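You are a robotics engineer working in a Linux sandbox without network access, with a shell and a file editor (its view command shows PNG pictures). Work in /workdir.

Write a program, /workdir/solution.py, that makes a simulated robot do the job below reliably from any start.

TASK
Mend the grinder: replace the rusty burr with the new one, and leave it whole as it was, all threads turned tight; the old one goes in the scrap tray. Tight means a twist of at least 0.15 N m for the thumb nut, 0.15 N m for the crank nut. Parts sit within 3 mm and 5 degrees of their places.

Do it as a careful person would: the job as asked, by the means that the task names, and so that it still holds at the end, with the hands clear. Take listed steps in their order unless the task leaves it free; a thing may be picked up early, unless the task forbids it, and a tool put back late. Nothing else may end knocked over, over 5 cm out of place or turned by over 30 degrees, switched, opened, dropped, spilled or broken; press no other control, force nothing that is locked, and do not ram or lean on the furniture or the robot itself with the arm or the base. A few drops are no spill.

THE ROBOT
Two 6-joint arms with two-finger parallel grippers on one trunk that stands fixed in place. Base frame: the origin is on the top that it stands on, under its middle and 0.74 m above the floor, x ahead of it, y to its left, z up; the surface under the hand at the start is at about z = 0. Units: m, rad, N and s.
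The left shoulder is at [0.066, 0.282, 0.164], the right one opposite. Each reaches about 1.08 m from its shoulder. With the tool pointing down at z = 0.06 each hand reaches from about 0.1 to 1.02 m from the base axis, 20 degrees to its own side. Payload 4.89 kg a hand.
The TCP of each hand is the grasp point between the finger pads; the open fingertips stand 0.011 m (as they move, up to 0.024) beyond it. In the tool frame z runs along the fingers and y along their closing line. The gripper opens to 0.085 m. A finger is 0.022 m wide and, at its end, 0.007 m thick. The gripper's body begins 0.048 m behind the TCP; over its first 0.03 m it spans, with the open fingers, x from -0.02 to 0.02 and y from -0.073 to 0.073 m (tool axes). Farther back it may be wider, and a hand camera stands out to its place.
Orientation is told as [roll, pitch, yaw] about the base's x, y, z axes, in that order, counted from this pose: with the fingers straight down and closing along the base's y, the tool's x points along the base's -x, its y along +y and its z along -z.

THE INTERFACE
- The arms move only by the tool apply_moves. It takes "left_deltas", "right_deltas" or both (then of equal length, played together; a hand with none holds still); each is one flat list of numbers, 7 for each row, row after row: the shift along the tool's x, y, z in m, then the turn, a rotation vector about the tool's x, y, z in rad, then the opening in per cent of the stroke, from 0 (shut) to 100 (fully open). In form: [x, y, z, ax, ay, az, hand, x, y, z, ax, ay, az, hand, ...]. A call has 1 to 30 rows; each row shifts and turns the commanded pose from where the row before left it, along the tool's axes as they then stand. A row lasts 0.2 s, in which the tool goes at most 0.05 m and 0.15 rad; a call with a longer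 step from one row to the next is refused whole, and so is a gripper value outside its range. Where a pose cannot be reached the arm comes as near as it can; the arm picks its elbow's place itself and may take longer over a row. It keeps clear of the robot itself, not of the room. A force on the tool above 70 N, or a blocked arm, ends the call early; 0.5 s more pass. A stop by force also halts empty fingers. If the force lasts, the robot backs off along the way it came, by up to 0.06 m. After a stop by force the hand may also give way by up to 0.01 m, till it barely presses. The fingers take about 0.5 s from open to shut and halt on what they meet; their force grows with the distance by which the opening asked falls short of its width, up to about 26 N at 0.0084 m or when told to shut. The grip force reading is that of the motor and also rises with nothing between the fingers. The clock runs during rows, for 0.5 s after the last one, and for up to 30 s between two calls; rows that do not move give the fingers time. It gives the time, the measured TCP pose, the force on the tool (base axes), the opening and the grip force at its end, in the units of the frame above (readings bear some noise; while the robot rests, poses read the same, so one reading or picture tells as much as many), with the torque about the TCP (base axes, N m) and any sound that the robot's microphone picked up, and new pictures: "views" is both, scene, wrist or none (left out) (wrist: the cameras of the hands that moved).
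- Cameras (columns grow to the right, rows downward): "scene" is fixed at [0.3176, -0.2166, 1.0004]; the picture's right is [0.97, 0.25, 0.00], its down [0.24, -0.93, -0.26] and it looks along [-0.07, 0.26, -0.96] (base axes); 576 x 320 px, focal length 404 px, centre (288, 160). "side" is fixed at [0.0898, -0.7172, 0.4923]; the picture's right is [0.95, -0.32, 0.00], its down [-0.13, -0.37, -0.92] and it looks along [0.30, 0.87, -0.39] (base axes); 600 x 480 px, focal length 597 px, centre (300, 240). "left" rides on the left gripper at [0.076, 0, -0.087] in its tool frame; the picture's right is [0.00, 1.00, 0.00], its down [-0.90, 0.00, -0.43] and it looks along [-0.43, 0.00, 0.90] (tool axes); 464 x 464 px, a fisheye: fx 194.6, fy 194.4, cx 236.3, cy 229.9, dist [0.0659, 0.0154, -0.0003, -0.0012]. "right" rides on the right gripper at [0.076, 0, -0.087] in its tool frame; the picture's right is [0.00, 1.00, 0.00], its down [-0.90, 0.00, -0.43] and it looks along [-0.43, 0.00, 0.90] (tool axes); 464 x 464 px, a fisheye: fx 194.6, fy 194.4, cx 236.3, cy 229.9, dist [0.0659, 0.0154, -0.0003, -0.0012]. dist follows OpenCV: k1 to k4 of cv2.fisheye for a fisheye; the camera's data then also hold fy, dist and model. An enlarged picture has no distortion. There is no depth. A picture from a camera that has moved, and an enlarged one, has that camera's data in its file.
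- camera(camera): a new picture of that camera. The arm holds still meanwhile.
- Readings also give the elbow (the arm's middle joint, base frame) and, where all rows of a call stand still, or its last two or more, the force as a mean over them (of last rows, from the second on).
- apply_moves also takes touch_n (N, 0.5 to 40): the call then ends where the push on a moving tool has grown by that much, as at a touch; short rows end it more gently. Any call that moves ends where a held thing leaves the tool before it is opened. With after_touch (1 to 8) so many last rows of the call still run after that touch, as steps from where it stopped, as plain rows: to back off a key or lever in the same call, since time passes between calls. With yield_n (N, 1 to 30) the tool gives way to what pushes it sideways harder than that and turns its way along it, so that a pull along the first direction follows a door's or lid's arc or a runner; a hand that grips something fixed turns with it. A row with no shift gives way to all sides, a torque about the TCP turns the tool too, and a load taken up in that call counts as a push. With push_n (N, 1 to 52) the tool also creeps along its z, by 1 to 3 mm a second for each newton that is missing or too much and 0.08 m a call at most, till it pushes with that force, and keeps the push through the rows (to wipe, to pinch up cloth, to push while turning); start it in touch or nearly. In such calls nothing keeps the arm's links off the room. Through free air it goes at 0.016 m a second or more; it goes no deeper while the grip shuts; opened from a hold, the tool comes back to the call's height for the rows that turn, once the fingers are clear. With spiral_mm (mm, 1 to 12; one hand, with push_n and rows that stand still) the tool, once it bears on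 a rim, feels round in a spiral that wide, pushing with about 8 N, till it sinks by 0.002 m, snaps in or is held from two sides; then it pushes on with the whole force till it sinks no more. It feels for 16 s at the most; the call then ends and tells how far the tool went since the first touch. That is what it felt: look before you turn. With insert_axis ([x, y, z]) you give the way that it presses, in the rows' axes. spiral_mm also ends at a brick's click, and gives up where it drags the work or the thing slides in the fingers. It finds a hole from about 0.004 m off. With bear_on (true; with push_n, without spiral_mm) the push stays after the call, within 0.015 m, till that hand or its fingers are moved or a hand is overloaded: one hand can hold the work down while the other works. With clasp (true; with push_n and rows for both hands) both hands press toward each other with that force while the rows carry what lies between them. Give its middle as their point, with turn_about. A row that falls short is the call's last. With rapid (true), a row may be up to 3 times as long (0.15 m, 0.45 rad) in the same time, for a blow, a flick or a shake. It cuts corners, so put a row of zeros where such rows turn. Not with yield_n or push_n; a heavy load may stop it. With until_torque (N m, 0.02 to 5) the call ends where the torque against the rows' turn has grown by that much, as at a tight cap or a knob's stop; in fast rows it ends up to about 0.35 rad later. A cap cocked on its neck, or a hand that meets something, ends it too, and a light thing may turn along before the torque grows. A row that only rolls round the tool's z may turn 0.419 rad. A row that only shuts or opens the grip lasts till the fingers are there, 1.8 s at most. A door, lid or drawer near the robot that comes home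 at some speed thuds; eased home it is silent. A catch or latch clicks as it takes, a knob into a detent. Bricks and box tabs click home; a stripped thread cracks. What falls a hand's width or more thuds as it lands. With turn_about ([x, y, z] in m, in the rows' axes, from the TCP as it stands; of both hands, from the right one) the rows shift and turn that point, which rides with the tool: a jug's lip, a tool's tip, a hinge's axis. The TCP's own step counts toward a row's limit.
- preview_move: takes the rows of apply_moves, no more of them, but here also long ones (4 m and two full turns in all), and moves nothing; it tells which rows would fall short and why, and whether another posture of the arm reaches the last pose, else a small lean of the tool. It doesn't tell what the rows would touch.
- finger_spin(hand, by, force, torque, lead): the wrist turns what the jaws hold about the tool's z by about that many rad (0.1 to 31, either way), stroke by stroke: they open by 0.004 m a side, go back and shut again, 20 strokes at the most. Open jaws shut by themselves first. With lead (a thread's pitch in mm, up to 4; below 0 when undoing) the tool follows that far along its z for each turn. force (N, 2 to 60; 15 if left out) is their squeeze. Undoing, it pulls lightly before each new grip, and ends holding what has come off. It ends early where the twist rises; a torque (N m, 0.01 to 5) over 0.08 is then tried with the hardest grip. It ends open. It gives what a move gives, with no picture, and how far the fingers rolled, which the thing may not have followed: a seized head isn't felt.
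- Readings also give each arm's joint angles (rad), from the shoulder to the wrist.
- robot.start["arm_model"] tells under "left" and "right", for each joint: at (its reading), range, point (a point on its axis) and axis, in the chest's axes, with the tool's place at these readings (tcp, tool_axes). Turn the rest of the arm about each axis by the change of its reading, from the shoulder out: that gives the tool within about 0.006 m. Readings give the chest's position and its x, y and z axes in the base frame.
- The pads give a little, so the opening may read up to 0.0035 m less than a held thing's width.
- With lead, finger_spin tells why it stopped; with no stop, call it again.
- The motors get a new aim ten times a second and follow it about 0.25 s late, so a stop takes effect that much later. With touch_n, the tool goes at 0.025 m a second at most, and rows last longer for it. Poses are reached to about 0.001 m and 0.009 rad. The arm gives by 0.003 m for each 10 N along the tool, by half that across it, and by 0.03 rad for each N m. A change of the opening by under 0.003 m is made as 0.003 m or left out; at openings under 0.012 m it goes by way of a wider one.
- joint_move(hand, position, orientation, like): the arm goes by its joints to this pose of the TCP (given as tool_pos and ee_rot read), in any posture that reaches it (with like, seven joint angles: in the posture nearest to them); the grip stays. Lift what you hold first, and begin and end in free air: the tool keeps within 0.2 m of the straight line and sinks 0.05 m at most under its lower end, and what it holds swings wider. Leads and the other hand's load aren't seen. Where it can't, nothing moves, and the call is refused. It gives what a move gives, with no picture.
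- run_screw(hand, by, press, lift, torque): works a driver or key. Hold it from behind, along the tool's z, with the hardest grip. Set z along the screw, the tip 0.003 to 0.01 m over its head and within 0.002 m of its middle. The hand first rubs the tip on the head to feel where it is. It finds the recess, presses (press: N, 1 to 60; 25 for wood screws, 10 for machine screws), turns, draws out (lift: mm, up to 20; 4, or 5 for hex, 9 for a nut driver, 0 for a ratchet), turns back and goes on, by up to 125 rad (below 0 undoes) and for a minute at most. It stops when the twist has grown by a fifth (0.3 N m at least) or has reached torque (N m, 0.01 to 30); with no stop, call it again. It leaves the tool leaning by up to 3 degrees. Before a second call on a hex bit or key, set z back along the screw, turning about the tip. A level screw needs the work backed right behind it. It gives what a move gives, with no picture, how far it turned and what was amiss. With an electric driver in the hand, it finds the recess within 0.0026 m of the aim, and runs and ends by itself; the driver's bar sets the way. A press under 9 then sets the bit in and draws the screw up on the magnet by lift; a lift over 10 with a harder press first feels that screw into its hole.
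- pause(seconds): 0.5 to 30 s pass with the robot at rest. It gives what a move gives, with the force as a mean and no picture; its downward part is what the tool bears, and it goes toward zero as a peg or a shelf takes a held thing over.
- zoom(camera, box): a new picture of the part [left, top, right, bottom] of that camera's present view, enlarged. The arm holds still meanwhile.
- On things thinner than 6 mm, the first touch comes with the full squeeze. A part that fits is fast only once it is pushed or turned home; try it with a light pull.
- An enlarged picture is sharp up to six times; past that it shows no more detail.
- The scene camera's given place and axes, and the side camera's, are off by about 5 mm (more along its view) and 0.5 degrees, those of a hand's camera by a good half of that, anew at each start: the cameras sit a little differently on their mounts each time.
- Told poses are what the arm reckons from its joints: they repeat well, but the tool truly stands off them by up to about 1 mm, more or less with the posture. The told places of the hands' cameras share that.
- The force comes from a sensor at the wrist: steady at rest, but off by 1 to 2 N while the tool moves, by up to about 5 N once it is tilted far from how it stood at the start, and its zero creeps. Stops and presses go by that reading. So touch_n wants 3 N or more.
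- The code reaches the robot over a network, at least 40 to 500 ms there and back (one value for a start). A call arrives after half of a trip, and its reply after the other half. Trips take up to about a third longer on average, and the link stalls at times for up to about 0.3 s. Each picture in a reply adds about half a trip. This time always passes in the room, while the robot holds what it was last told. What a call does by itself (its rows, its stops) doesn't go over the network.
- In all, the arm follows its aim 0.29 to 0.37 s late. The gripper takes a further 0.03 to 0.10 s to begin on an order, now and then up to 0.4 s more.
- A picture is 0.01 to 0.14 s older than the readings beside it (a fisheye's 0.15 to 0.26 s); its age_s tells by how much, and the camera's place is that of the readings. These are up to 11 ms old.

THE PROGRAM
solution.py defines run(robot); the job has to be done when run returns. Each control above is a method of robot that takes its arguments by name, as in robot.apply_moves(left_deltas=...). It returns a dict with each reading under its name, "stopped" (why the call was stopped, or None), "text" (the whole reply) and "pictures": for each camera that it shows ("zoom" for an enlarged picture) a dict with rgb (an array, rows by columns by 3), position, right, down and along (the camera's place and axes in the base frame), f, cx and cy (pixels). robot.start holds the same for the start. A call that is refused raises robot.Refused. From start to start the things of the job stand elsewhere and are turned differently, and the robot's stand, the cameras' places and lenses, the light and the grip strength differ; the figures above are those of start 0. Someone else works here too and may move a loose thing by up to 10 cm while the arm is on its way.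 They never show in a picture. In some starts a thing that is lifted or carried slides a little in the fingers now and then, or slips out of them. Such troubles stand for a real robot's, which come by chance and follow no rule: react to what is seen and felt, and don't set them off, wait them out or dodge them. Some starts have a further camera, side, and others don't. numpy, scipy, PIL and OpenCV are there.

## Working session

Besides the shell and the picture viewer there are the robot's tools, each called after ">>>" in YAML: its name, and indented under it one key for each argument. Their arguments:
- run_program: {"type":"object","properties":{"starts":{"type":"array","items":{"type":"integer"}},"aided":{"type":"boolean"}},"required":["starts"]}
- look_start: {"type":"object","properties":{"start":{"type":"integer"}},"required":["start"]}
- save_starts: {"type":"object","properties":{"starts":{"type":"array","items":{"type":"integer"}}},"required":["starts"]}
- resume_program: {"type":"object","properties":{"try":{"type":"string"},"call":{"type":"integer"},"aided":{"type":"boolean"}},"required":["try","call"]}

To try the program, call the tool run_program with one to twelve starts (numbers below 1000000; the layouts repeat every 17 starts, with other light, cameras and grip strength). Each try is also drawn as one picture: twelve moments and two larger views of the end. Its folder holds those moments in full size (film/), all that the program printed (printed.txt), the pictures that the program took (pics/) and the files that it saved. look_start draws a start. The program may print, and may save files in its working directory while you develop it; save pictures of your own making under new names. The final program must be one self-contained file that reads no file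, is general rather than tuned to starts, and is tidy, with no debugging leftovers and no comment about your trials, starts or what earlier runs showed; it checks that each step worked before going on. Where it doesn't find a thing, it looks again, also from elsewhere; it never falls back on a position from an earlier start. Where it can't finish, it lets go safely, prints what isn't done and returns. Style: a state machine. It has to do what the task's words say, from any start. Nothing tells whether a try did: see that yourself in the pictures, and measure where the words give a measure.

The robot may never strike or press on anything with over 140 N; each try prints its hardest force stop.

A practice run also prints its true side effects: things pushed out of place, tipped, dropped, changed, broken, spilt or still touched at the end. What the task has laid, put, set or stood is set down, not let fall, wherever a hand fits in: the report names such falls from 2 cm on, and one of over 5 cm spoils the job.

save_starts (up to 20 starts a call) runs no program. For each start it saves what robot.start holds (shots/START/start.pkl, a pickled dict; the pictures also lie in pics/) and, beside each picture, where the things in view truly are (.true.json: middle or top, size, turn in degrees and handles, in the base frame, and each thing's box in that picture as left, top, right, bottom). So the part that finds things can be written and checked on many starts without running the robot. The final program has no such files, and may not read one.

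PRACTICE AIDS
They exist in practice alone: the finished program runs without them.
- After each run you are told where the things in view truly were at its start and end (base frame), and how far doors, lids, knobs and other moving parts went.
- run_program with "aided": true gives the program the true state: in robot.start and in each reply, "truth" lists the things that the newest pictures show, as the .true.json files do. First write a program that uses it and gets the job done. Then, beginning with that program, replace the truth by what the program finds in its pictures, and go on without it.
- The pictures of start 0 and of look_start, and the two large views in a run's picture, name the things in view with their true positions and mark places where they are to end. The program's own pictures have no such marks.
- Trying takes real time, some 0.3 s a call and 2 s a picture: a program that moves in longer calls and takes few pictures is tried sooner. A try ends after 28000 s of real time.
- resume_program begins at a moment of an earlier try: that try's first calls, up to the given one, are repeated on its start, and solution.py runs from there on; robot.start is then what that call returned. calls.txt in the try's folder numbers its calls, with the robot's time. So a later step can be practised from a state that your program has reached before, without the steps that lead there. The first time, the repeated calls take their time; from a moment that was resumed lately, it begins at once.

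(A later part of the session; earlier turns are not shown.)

View /workdir/tmp/a.png

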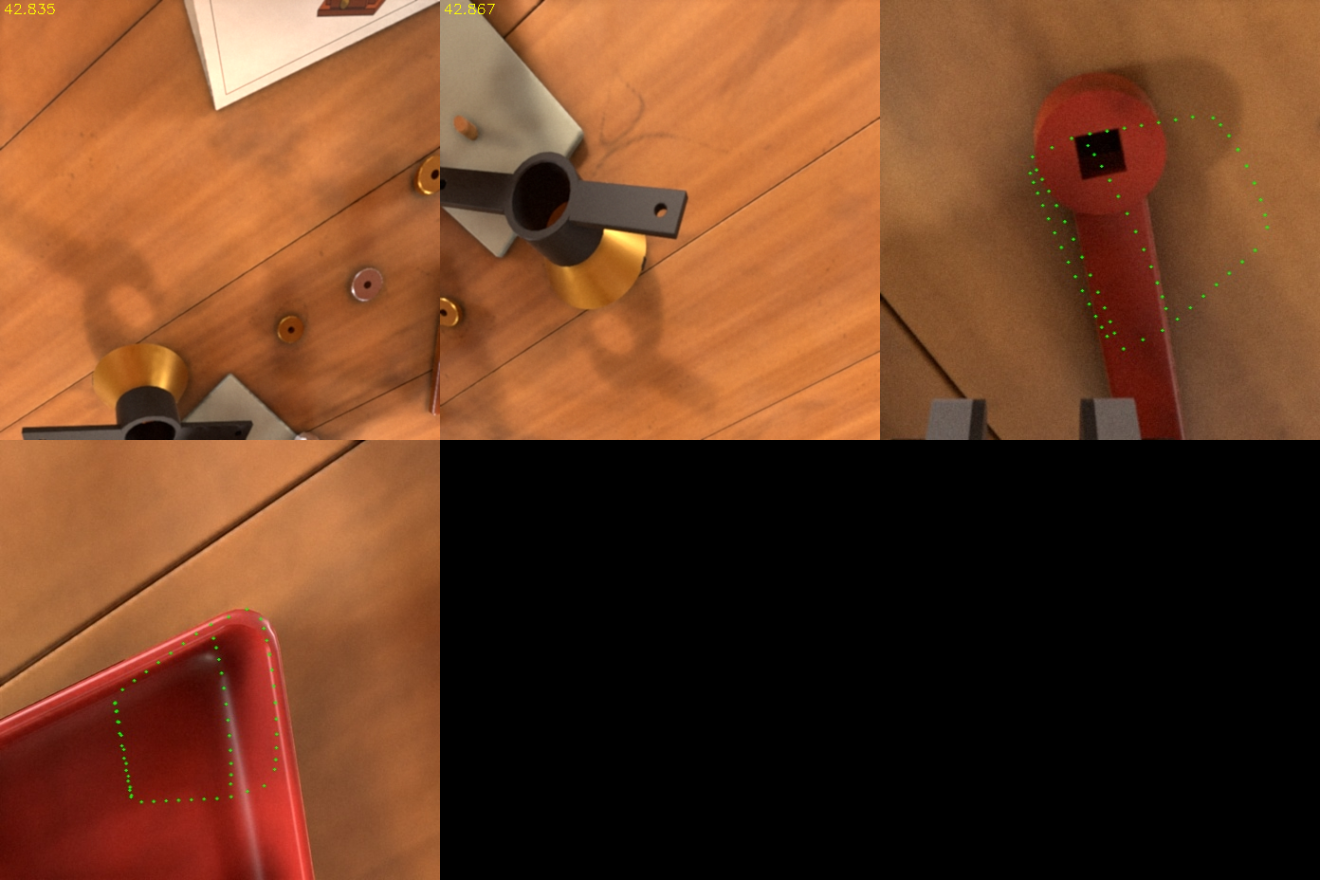

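```bash
cd /workdir && ls && wc -l src/*.py && cat dev/build.sh && cat src/60_eyes.py
```

```text
dev
pics
runs
shots
show_truth.py
solution.py
src
src_v1
src_v2
src_v3
src_v4
start0
tmp
   153 src/10_head.py
   235 src/20_vision.py
    74 src/25_solids.py
   139 src/30_parts.py
   182 src/40_shape.py
   303 src/50_arm.py
   100 src/55_sight.py
   256 src/60_eyes.py
   123 src/63_grasps.py
   475 src/65_hands.py
   383 src/70_job.py
  2423 total
#!/bin/bash
# usage: build.sh [stop_at] [extra file]
cd /workdir; cat src/*.py dev/debug.py > solution.py; echo "STOP_AT = ${1:-999}" >> solution.py; [ -n "$2" ] && cat $2 >> solution.py; python3 -c "import solution" && wc -l solution.py


# ---------------------------------------------------------------- looking

LOOKOUTS = [{'right': tool_pose((0.38, -0.12, 0.38), 0), 'left': tool_pose((0.38, 0.18, 0.38), 0)},
            {'right': tool_pose((0.32, -0.26, 0.38), -0.5), 'left': tool_pose((0.32, 0.3, 0.38), 0.5)},
            {'right': tool_pose((0.46, 0.0, 0.42), 0.4), 'left': tool_pose((0.46, 0.08, 0.42), -0.4)}]
CALIBRATION_VIEWS = [(2.1, (0.05, 0.03, 0.05)), (2.1, (0, 0, 0.05)), (0, (0, 0, 0.05)), (0, (0, 0, 0.1)),
                     (0, (0.076, 0, 0.06)), (-2.1, (0, 0, 0.05)), (-2.1, (0.05, -0.03, 0.05))]
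SURE = 0.5
TILE = 0.16
TILES = [vec(x, y, 0) for x in np.arange(0.08, 0.6, TILE) for y in np.arange(-0.36, 0.7, TILE)]


class Eyes:
    """Finds and measures things with the hand cameras, and keeps the scene up to date."""

    def __init__(self, scene, arms):
        self.scene, self.poses, self.arms = scene, scene.poses, arms
        self.lookouts = itertools.cycle(LOOKOUTS)

    @staticmethod
    def accept(name, pose, match, least):
        if match < least:
            raise Trouble(f'the {name} is not seen where it should be')
        return pose

    def look(self, point, height, size, arm=None):
        """An enlarged picture from above, by that arm if it has room, else by the nearer one: (arm, view)."""
        first = arm or self.arms[int(point[1] < -0.05)]
        try:
            return first, first.look_down(point, height, size)
        except NoRoom:
            return first.other, first.other.look_down(point, height, size)

    # the large things

    def outline(self, thing):
        """A large thing's edges as seen from above; for the box, with what is mounted on it."""
        if thing is not BOX:
            return thing.shape
        seated = {part for part in self.scene.mounted - {SPINDLE} if part not in self.poses or self.scene.seated(part)}
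        edges = [BOX.shape, ring(0.0215, BOX_TOP, 20)]
        if HOPPER in seated:
            from_above = HOPPER.shape.seen_from(vec(0.001, 0, 0.3))
            edges[1] = from_above.only(slice(None, None, 3)).placed(Pose.upright(UP * BOX_TOP))
        for nut_, x in zip(THUMB_NUTS, (STUD_RADIUS, -STUD_RADIUS)):
            edges.append(ring(0.012, THUMB_NUT_TOP, 16, x=x) if nut_ in seated else ring(0.003, STUD_TOP, 16, -1, x))
        return joined(edges)

    @staticmethod
    def showing(thing, view, arm):
        """The tray and the board show best by their colour."""
        return view.coloured(RED if thing is TRAY else GREY, arm.table_tone) if thing in (TRAY, BOARD) else view

    def best_in(self, thing, view):
        """Where a large thing most likely is, in a view of the whole table: (pose, score)."""
        outline = self.outline(thing)
        yaws, cell = (turns(TURN, 120), 0.006) if thing is LEAFLET else (turns(math.pi, 36), 0.0035)
        places = search(outline, view, vec(0.38, 0, 0), 0.5, yaws, cell, count=4, layer=0.002)
        if thing is BOX:
            places = [(pose, (score + refine(outline, [view], pose, FIRM, (4, 3, 2.5, 2))[1]) / 2.3)
                      for pose, score in places]
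        return best_of(places)

    def scan(self, things):
        """Find large things anywhere on the table, each time from the next lookout."""
        found = {}
        for lookout in itertools.islice(self.lookouts, len(LOOKOUTS)):
            views = []
            for arm in self.arms[::-1]:
                arm.travel(lookout[arm.side])
                views.append((arm.picture(), arm))
                arm.table_tone = views[-1][0].table_tone()
            for thing in set(things) - set(found):
                pose, score = best_of(self.best_in(thing, self.showing(thing, view, arm)) for view, arm in views)
                if score > 0.44:
                    found[thing] = pose
            if len(found) == len(things):
                return found
        raise Trouble('not in sight: ' + ', '.join(thing.name for thing in things if thing not in found))

    def survey(self):
        self.poses.clear()
        self.poses.update(self.scan([BOX, TRAY, BOARD, LEAFLET]))
        self.poses[SPINDLE] = self.poses[BOX].shifted(UP * SPINDLE_TOP)
        for part in self.scene.mounted - {SPINDLE}:
            self.poses[part] = self.scene.seat(part)

    def locate(self, thing, arm=None):
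        """Measure the box, the tray or the board; if it has been moved, look for it."""
        def measure(guess):
            outline = self.outline(thing)
            looker, view = self.look(at_height(guess.p, outline.points[0, 2]), 0.29, 0.115, arm)
            return fit(outline, self.showing(thing, view, looker), guess, 0.02, around(0, 0.15, 11), cell=0.001)

        fits = [measure(self.poses[thing])]
        if fits[0][1] < 0.48:
            fits.append(measure(nearest_twin(self.scan([thing])[thing], self.poses[thing], math.pi)))
        pose = self.accept(thing.name, *best_of(fits), 0.33)
        pose = Pose.upright(at_height(pose.p, 0), pose.yaw)
        if thing is BOX:
            self.scene.move_box(pose)
        self.poses[thing] = pose

    # the spindle and what is on it

    def locate_crank(self, arm):
        """The way that the mounted crank points."""
        self.locate(BOX, arm)
        hub = self.scene.seat(CRANK).p
        arm, view = self.look(at_height(hub, BOX_TOP), 0.29, 0.13, arm)
        pose, _ = search(CRANK_ARM, view.coloured(RED, arm.table_tone), hub, 0.001, turns(TURN, 180), 0.001)[0]
        pose, match = refine(CRANK_ARM, [view], Pose.upright(hub, pose.yaw), (0, 0.0005, 0.001, 0, 0.02, 0.05))
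        self.point_crank(self.accept(CRANK.name, pose, match, 0.3).yaw)

    def point_crank(self, yaw):
        """Note how the mounted crank points; without its nut it droops."""
        self.poses[SPINDLE] = Pose.upright(self.poses[SPINDLE].p, yaw)
        droop = CRANK_DROOP * (self.scene.turns[CRANK_NUT] < THREAD_TURNS / 2)
        self.poses[CRANK] = self.scene.seat(CRANK) @ Pose(np.zeros(3), rotation(vec(0, droop, 0)))

    def locate_spindle(self, arm):
        """The place of the bare spindle, and the turn of its square."""
        self.locate(BOX, arm)
        guess = self.poses[SPINDLE]
        _, view = self.look(guess.p, 0.15, 0.02, arm)
        pose, match = fit(SPINDLE.shape, view, guess, 0.008, around(0, math.pi / 4, 19), cell=0.0003)
        self.accept(SPINDLE.name, pose, match, 0.45)
        self.poses[SPINDLE] = Pose.upright(at_height(pose.p, SPINDLE_TOP), pose.yaw)

    def locate_screw(self, arm, nut_):
        """The seat of a nut, from the tip of its screw."""
        seat = self.scene.seat(nut_)
        tip = Pose.upright(at_height(seat.p, STUD_TOP if nut_ in THUMB_NUTS else SPINDLE_TOP))
        tip, match = fit(SCREW_TIP, arm.look_down(tip.p, 0.15, 0.02), tip, 0.005, cell=0.0003)
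        return Pose(at_height(self.accept(f'screw of the {nut_.name}', tip, match, 0.3).p, seat.p[2]), seat.R)

    def calibrate(self, arm):
        """Measure how a hand camera sits, by looking at the crank nut from all round."""
        nut_pose = Pose.upright(self.poses[CRANK_NUT].p)
        neutral, sightings = arm.neutral_yaw(nut_pose.p), []
        for turn, offset in CALIBRATION_VIEWS:
            arm.travel(tool_pose(nut_pose.spun(neutral + turn).apply(offset), neutral + turn))
            view = arm.picture(nut_pose.p, 0.025)
            ray = unit(nut_pose.p - view.pose.p)
            seen, match = best_of(fit(CRANK_NUT.shape, view, nut_pose.shifted(depth * ray), 0.015,
                                      freedom=(0.003, 0.003, 0.004, 0, 0, 0), count=1) for depth in around(0, 0.012, 5))
            if match > 0.45:
                sightings.append((view.told, view.pose.inverse().apply(seen.p)))
        if len(sightings) < 5:
            raise Trouble(f'the {arm.side} camera does not see the crank nut well')
        correction, nut_top, error = solve_mounting(sightings, nut_pose.p)
        if error > 0.006:
            raise Trouble(f'the views of the {arm.side} camera do not agree')
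        arm.correction = correction
        self.poses[CRANK_NUT] = Pose.upright(nut_top)

    # the parts

    def sight(self, arm, part, freedom=None):
        """Measure a part again from where the hand stands."""
        guess = self.poses[part]
        freedom = freedom or (LOOSE if part is CRANK else FLAT if guess.tilt < 0.02 else FIRM)
        view = arm.picture(guess.apply(part.shape.points), 0.012)
        yaws = around(0, 0.16, 9) if part.period else (0,)
        pose, match = best_of([refine(part.shape, [view], guess, freedom, WIDE_WINDOWS),
                               fit(part.shape, view, guess, 0.01, yaws, freedom)])
        self.accept(part.name, pose, match, 0.4)
        self.poses[part] = nearest_twin(grounded(part, pose, view), guess, part.period)

    def measure_load(self, arm):
        """See how the load sits in the fingers, where it may have slid or swung."""
        part, guess = arm.load, arm.pose @ arm.hold
        view = arm.picture(guess.apply(part.shape.points), 0.008)
        starts = [guess.shifted(arm.pose.R @ vec(x, 0, 0) + UP * z)
                  for x in around(0, 0.003, 3) for z in (0.003, 0, -0.003, -0.007)]
        pose, match = max((refine(part.shape, [view], start, LOOSE, WIDE_WINDOWS) for start in starts),
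                          key=lambda found: found[1] - 12 * math.dist(found[0].p, guess.p))
        self.poses[part] = nearest_twin(self.accept(f'held {part.name}', pose, match, 0.35), guess, part.period)
        arm.hold = arm.pose.inverse() @ self.poses[part]

    def possible(self, part, pose, slack=0.0):
        """Whether a part could lie there: not sunk into anything, and not just some of another part that is known."""
        middle = pose.apply(part.middle)
        dot, core = np.append(middle, 0)[None], pose.apply(part.core) + np.outer(around(0, 0.003, 3), UP)
        others = [thing for thing in self.poses if isinstance(thing, Part) and thing is not part]
        floor = BOX_TOP if self.scene.over(BOX, middle, -0.008) else 0.0
        propped = self.scene.room(placed(part.spheres, pose), [part]) < 0.008
        return (floor - 0.003 - slack < part.foot(pose) and (propped or part.foot(pose) < 0.003 + slack)
                and min(gap(dot, FIXTURES), gap_to_chairs(dot), self.scene.room(dot, set(self.poses) - {LEAFLET})) > 0
                and not any(other.fills(self.poses[other], core) for other in others)
                and sum(map(self.scene.in_tray_wall, pose.apply(part.spheres[:, :3]))) < 0.4 * len(part.spheres)
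                and all(math.dist(middle, self.poses[other].apply(other.middle)) > 0.012 for other in others
                        if not {part, other} & {CRANK, HOPPER}))

    def inspect(self, part, guess):
        """Look closely from two places for a part that lies anyhow near the guess: (pose, how sure)."""
        middle, size = guess.apply(part.middle), part.size + 0.016
        try:
            arm, view = self.look(middle, 0.15 + part.size, size)
            aside = [arm.aim.shifted(0.07 * heading(bearing(view.pose.p - middle) + turn) + UP * z)
                     for z in (0, 0.05) for turn in (math.pi, 2.3, -2.3, 1.57, -1.57, 0.8, -0.8, 0)]
            arm.travel(choose(aside, arm.room_to_pass, 'second place to look from'))
        except NoRoom:
            return guess, 0.0
        views = view, arm.picture(middle, size)
        pose, _ = resolve(part, views, guess, self.scene.floor(middle), partial(self.possible, part))
        sureness = np.mean([all_round_match(part.shape, view, pose) for view in views])
        return grounded(part, pose, view), sureness * self.possible(part, pose, 0.07 * part.size)

    def confirm(self, part, guess, expected=True):
        """Whether the part is near the guess, where it is then noted. Less proof is needed of what is expected."""
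        pose, sureness = self.inspect(part, guess)
        as_expected = expected and math.dist(pose.p, guess.p) < 0.005 and pose.axis @ guess.axis > 0.97
        if sureness < (0.32 if as_expected else SURE):
            return False
        self.poses[part] = nearest_twin(pose, guess, part.period)
        return True

    def suspects(self, part, centre, radius):
        """Poses near the centre at which something looks like the part: (pose, match)."""
        levels = [0.0] + [BOARD_TOP] * self.scene.over(BOARD, centre, radius)
        if self.scene.over(BOX, centre, radius):
            levels += [BOX_TOP] + [BURR_TOP] * (part in NUTS)
            levels += [HOPPER_RIM] * (HOPPER in self.scene.mounted and part is CRANK)
        try:
            _, view = self.look(centre, 0.32, radius + 0.5 * part.size + 0.01)
        except NoRoom:
            return []
        attitudes = part.rests + tipped((25, 0)) * (part not in (CRANK, HOPPER))
        poses = [refine(part.shape, [view], pose, (0.002, 0.002, 0.002, 0.08, 0.08, 0.08))[0] for level in levels
                 for pose, _ in spot(part, view, attitudes, at_height(centre, level), radius, 6)]
        fits = [(pose, all_round_match(part.shape, view, pose)) for pose in poses]
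        return [(pose, match) for pose, match in fits if match > 0.42 and self.possible(part, pose, 0.004)]

    def hunt(self, part, last):
        """Search the table for a part, outward from its last pose; true if it is found.

        The more of the table has been seen, the less proof is asked of the best find.
        """
        near = at_height(last.apply(part.middle), 0)
        tiles = sorted(TILES, key=lambda tile: flat_distance(tile, near))
        tried, best, sureness = [], None, 0.0
        for batch, enough in (([near], 0.44), (tiles[:4], 0.42), (tiles[4:12], 0.4), (tiles[12:], 0.35)):
            suspects = [suspect for tile in batch for suspect in self.suspects(part, tile, 0.6 * TILE)]
            limit = len(tried) + 1 + min(len(batch), 4)
            for pose, _ in sorted(suspects, key=lambda pair: -pair[1]):
                middle = pose.apply(part.middle)
                if sureness < SURE and len(tried) < limit and all(math.dist(middle, place) > 0.01 for place in tried):
                    tried.append(middle)
                    best, sureness = best_of([(best, sureness), self.inspect(part, pose)])
            if sureness >= enough:
                self.poses[part] = nearest_twin(best, last, part.period)
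                return True
        return False
```

```bash
cd /workdir && cat src/70_job.py
```

```text
# ---------------------------------------------------------------- the job

class State(Enum):
    SURVEY = auto()
    CALIBRATE = auto()
    FIND_NEW_BURR = auto()
    PLAN = auto()
    UNDO_CRANK_NUT = auto()
    UNDO_THUMB_NUT = auto()
    LIFT_OFF = auto()
    SCRAP_OLD_BURR = auto()
    PUT_ON = auto()
    FIT_THUMB_NUT = auto()
    START_CRANK_NUT = auto()
    FIT_CRANK_NUT = auto()
    FINAL_CHECK = auto()
    RECOVER = auto()
    SEARCH = auto()
    STAND_UP = auto()
    MAKE_ROOM = auto()
    GIVE_UP = auto()
    DONE = auto()


TAKING_OFF = {CRANK_NUT: State.UNDO_CRANK_NUT, CRANK: State.LIFT_OFF, THUMB_NUTS[0]: State.UNDO_THUMB_NUT,
              THUMB_NUTS[1]: State.UNDO_THUMB_NUT, HOPPER: State.LIFT_OFF, NEW_BURR: State.LIFT_OFF}
PUTTING_ON = {NEW_BURR: State.PUT_ON, HOPPER: State.PUT_ON, THUMB_NUTS[0]: State.FIT_THUMB_NUT,
              THUMB_NUTS[1]: State.FIT_THUMB_NUT, CRANK: State.PUT_ON, CRANK_NUT: State.FIT_CRANK_NUT}
HELD_DOWN_BY = {CRANK: {CRANK_NUT}, HOPPER: {CRANK, *NUTS}, **dict.fromkeys(BURRS, {HOPPER, CRANK, *NUTS})}
MOST_TROUBLES, MOST_TROUBLES_A_PART, MOST_REGRASPS = 36, 10, 20


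class Job:
    """The state machine. Each state's method does its step, checks it and returns the next state."""

    def __init__(self, robot):
        self.link, self.scene = Link(robot), Scene()
        self.poses, self.mounted, self.fallen = self.scene.poses, self.scene.mounted, self.scene.fallen
        self.arms = self.left, self.right = [Arm(self.link, self.scene, side) for side in ('left', 'right')]
        self.left.other, self.right.other = self.right, self.left
        self.eyes = Eyes(self.scene, self.arms)
        self.hands = Hands(self.scene, self.arms, self.eyes)
        self.state, self.part = State.SURVEY, None
        self.crank_turn = None      # how the crank pointed at first, from the box's bar
        self.lost = {}              # parts to look for, with their last known poses
        self.askew = set()          # mounted parts that have to come off again
        self.out_of_reach = set()   # parts that cannot be got at while the hopper is on
        self.tight = set()
        self.troubles = []
        self.regrasps = 0

    def run(self):
        while self.state is not State.DONE:
            self.step()

    def step(self):
        try:
            self.state = getattr(self, self.state.name.lower())()
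        except Trouble as trouble:
            print(f'{self.state.name}: {trouble}')
            self.troubles.append(self.part)
            spent = len(self.troubles) >= MOST_TROUBLES or self.troubles.count(self.part) >= MOST_TROUBLES_A_PART
            self.state = State.GIVE_UP if spent else State.RECOVER

    # getting to know the table

    def survey(self):
        self.eyes.survey()
        self.eyes.locate_crank(self.left)
        return State.CALIBRATE

    def calibrate(self):
        for arm in (self.right, self.left):
            self.eyes.calibrate(arm)
        self.eyes.locate_crank(self.left)
        return State.FIND_NEW_BURR

    def find_new_burr(self):
        self.eyes.locate(BOARD)
        if not self.eyes.hunt(NEW_BURR, self.poses[BOARD]):
            raise Trouble('the new burr is nowhere to be seen')
        self.take_stock(NEW_BURR)
        self.crank_turn = self.poses[CRANK].yaw - self.poses[BOX].yaw
        return State.PLAN

    def plan(self):
        """Choose the next step, and the part that it is for, from how things stand."""
        if HOPPER not in self.mounted:
            self.out_of_reach.clear()
        must_go = self.askew | ({OLD_BURR} & self.mounted) | ({HOPPER} if self.out_of_reach else set())
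        must_go = must_go.union(*(HELD_DOWN_BY.get(part, ()) for part in must_go)) & self.mounted
        steps = [(State.SEARCH, part) for part in reversed(self.lost) if part not in self.out_of_reach]
        steps += [(State.STAND_UP, part) for part in self.fallen - self.out_of_reach]
        steps += [(state, part) for part, state in TAKING_OFF.items() if part in must_go]
        steps += [(State.SCRAP_OLD_BURR, OLD_BURR)] * (not self.scrapped())
        steps += [(state, part) for part, state in PUTTING_ON.items() if not self.fitted(part)]
        state, self.part = steps[0] if steps else (State.FINAL_CHECK, None)
        return state

    def scrapped(self):
        pose = self.poses.get(OLD_BURR)
        return (pose is not None and OLD_BURR.foot(pose) < TRAY_FLOOR + 0.008
                and self.scene.over(TRAY, pose.apply(OLD_BURR.middle), -0.012))

    def fitted(self, part):
        return part in self.mounted and part not in self.askew and (part in self.tight or part not in NUTS)

    # taking apart

    def undo_crank_nut(self):
        self.eyes.locate_crank(self.left)
        self.tight.discard(CRANK_NUT)
        self.secure_crank()
        self.hands.unscrew(self.left, CRANK_NUT)
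        self.eyes.point_crank(self.poses[CRANK].yaw)
        self.hands.free_knob()
        return self.put_aside(self.left)

    def undo_thumb_nut(self):
        arm, _ = self.hands.plan(self.part, self.poses[self.part], [])
        self.eyes.locate(BOX, arm)
        self.tight.discard(self.part)
        self.hands.unscrew(arm, self.part)
        return self.put_aside(arm)

    def lift_off(self):
        return self.put_aside(self.take_from_spindle([]))

    def scrap_old_burr(self):
        self.eyes.locate(TRAY)
        places = self.hands.destinations(OLD_BURR)
        arm = self.take_from_spindle(places) if OLD_BURR in self.mounted else self.fetch(*self.prepare())
        places.sort(key=lambda place: arm.effort(arm.carrying_to(place)))
        room = partial(self.hands.work_room, arm, OLD_BURR, arm.hold.inverse())
        self.hands.set_down(arm, choose(places, room, 'way to the tray'))
        return State.PLAN

    def take_from_spindle(self, destinations):
        part = self.part
        arm, _ = self.hands.plan(part, self.poses[part], destinations)
        if part in BURRS:
            self.eyes.locate_spindle(arm)
            seat = self.scene.seat(part)
            self.poses[part] = Pose(at_height(seat.p, self.poses[part].p[2]), seat.R)
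        else:
            self.eyes.locate(BOX, arm)
        arm, grasp = self.hands.plan(part, self.poses[part], destinations)
        self.hands.pick(arm, part, grasp, part.width, look=part not in BURRS)
        return arm

    def put_aside(self, arm):
        self.askew.discard(self.part)
        self.hands.park(arm)
        return State.PLAN

    def secure_crank(self):
        """Have the right hand hold the knob, after swinging the crank round to it if need be."""
        for _ in range(10):
            if self.hands.knob_in_reach():
                return self.hands.hold_knob()
            self.hands.swing_crank(self.hands.knob_yaw())
        raise Trouble('the crank points where its knob cannot be held')

    # putting together

    def prepare(self):
        """The arm and grasp for a loose part; one that cannot be gripped where it lies is moved first."""
        part = self.part
        if part in BURRS and not self.eyes.confirm(part, self.poses[part]):
            raise Trouble(f'the {part.name} is not where it was')
        try:
            return self.hands.plan(part, self.poses[part], self.hands.destinations(part))
        except NoRoom:
            self.fallen.add(part)
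            raise

    def fetch(self, arm, grasp):
        self.hands.pick(arm, self.part, grasp, self.part.width)
        return arm

    def put_on(self):
        """The new burr, the hopper or the crank goes down over the spindle."""
        part = self.part
        self.eyes.locate_spindle(self.left)
        arm, grasp = self.prepare()
        if arm is self.right:
            self.eyes.locate_spindle(arm)
        seat = max(self.hands.destinations(part), key=lambda seat: self.hands.work_room(arm, part, grasp, seat))
        self.hands.insert(self.fetch(arm, grasp), seat, self.scene.entry(part))
        if part is CRANK:
            turn = wrap(self.hands.knob_yaw() - seat.yaw)
            if abs(turn) > 0.15:
                arm.follow([arm.carrying_to(self.poses[CRANK].spun(turn * share)) for share in np.linspace(0.1, 1, 10)])
            self.eyes.point_crank(self.poses[CRANK].yaw)
        return self.check_seat(arm)

    def fit_thumb_nut(self):
        self.eyes.locate(BOX)
        arm = self.bring_nut()
        self.hands.run_down(arm, self.part)
        self.hands.tighten(arm, self.part)
        return self.check_seat(arm)

    def start_crank_nut(self):
        self.eyes.locate_crank(self.left)
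        if self.hands.knob_in_reach():
            self.hands.let_go(self.bring_nut(), CRANK_NUT)
        else:
            self.askew.add(CRANK)
        return State.PLAN

    def fit_crank_nut(self):
        if CRANK_NUT not in self.mounted:
            return State.START_CRANK_NUT
        self.eyes.locate_crank(self.left)
        self.secure_crank()
        arm = self.bring_nut()
        self.hands.run_down(arm, CRANK_NUT)
        self.hands.centre_crank(arm)
        self.hands.tighten(arm, CRANK_NUT)
        state = self.check_seat(arm)
        self.hands.free_knob()
        return state

    def bring_nut(self):
        """End with the fingers round the nut on its screw, ready for a stroke; returns the arm."""
        nut_ = self.part
        if nut_ in self.mounted:
            arm, _ = self.hands.plan(nut_, self.poses[nut_], [])
            self.hands.approach_nut(arm, nut_, self.hands.sector(arm, nut_)[1] / 2)
        else:
            arm, grasp = self.prepare()
            seat = self.eyes.locate_screw(arm, nut_)
            self.hands.start_nut(self.fetch(arm, grasp), seat)
        return arm

    def check_seat(self, arm):
        part = self.part
        if part in NUTS:
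            self.tight.add(part)
        self.hands.let_go(arm, part)
        if not self.scene.seated(part):
            raise Trouble(f'the {part.name} does not seem to be home')
        return State.PLAN

    def final_check(self):
        """Turn the crank back to where it pointed, see that all is in place, and take the hands away."""
        self.eyes.locate_crank(self.left)
        for _ in range(3):
            if abs(wrap(self.poses[BOX].yaw + self.crank_turn - self.poses[CRANK].yaw)) > 0.06:
                self.hands.swing_crank(self.poses[BOX].yaw + self.crank_turn)
        self.eyes.locate(TRAY)
        self.part = OLD_BURR
        if not (self.eyes.confirm(OLD_BURR, self.poses[OLD_BURR]) and self.scrapped()):
            raise Trouble('the rusty burr is not seen in the tray')
        for arm in self.arms:
            arm.travel(arm.station)
        print('The grinder is mended.')
        return State.DONE

    # when something has gone wrong

    def come_away(self):
        for arm in self.arms:
            self.hands.come_away(arm)
            arm.station = HOMES[arm.side]

    def recover(self):
        """Get clear, set down what is still held, and else look for the part that was being worked on."""
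        self.come_away()
        if self.crank_turn is None:
            return State.SURVEY
        holder = next((arm for arm in self.arms if arm.load), None)
        if holder:
            self.hands.park(holder)
        elif self.part in self.poses:
            self.lost[self.part] = self.poses[self.part]
            if self.part not in self.mounted:
                del self.poses[self.part]
        self.eyes.locate(BOX)
        if holder:
            self.take_stock(self.part)
        return State.PLAN

    def search(self):
        part = self.part
        last, seat = self.poses.get(part, self.lost[part]), self.scene.seat(part)
        guesses = [last] if part.foot(last) < 0.03 or part in self.mounted else []
        if flat_distance(last.p, seat.p) < 0.14 and part not in self.mounted and self.seat_in_view(part):
            guesses.append(nearest_twin(seat, last, part.period))
        if any(self.eyes.confirm(part, guess, guess is last) for guess in guesses) or self.eyes.hunt(part, last):
            del self.lost[part]
            self.take_stock(part)
        elif HOPPER in self.mounted and part in NUTS:
            self.mounted.discard(part)
            self.poses.pop(part, None)
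            self.out_of_reach.add(part)
        else:
            raise Trouble(f'the {part.name} is nowhere to be seen')
        return State.PLAN

    def seat_in_view(self, part):
        return part not in BURRS or not self.mounted & {HOPPER, *BURRS}

    def take_stock(self, part):
        """Note what has to be done about a part, from the pose that it was last seen in."""
        pose = self.poses[part]
        middle = pose.apply(part.middle)
        self.askew.discard(part)
        if self.scene.hangs(part, pose):
            self.mounted.add(part)
            self.fallen.discard(part)
            if part in NUTS and part not in self.tight:
                to_go = (pose.p[2] - self.scene.seat(part).p[2]) / PITCH
                self.scene.turns[part] = np.clip(THREAD_TURNS - to_go, 0, THREAD_TURNS)
            if not self.scene.seated(part) or self.troubles.count(part) >= 3:
                self.askew.add(part)
        else:
            self.mounted.discard(part)
            self.tight.discard(part)
            ground = BOARD_TOP if self.scene.over(BOARD, middle, 0.01) else 0.0
            lies_badly = pose.tilt > 0.55 or part.foot(pose) > ground + 0.004 or self.scene.over(TRAY, middle)
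            if lies_badly and not (part is OLD_BURR and self.scrapped()):
                self.fallen.add(part)

    def stand_up(self):
        self.regrasps += 1
        if self.regrasps > MOST_REGRASPS:
            return State.GIVE_UP
        return State.PLAN if self.shift(self.hands.stand_up) else State.MAKE_ROOM

    def make_room(self):
        """For a part that cannot be gripped: take the hopper off, or move a neighbour away, or push it clear."""
        stuck = self.part
        if HOPPER in self.mounted and self.scene.over(BOX, self.poses[stuck].apply(stuck.middle), 0.01):
            self.out_of_reach.add(stuck)
            self.lost[stuck] = self.poses[stuck]
            return State.PLAN
        for self.part in self.scene.neighbours(stuck):
            if self.shift(self.hands.stand_up):
                self.lost[stuck] = self.poses[stuck]
                return State.PLAN
        self.part = stuck
        if stuck.foot(self.poses[stuck]) > 0.03 or not self.shift(self.hands.nudge):
            raise Trouble(f'there is no way to take up the {stuck.name}')
        return State.PLAN

    def shift(self, move):
        """Move the part in that way, after which it has to be looked at again; false if there is no room for that."""
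        try:
            move(self.part)
        except NoRoom:
            if any(arm.load for arm in self.arms):
                raise
            return False
        self.fallen.discard(self.part)
        self.lost[self.part] = self.poses.pop(self.part)
        return True

    def give_up(self):
        """Set down what is held, take the hands away and say what is left to do."""
        try:
            self.come_away()
            for arm in self.arms:
                if arm.load:
                    self.hands.park(arm)
            for arm in self.arms:
                arm.travel(arm.station)
        except Trouble as trouble:
            print(f'GIVE_UP: {trouble}')
            for arm in self.arms:
                if arm.load:
                    self.hands.lay_down(arm)
        left = ['the rusty burr is not in the scrap tray'] * (not self.scrapped())
        left += [f'the {part.name} is not fitted' for part in PUTTING_ON if not self.fitted(part)]
        print('Not done: ' + '; '.join(left or ['the final check']))
        return State.DONE


def run(robot):
    Job(robot).run()
```

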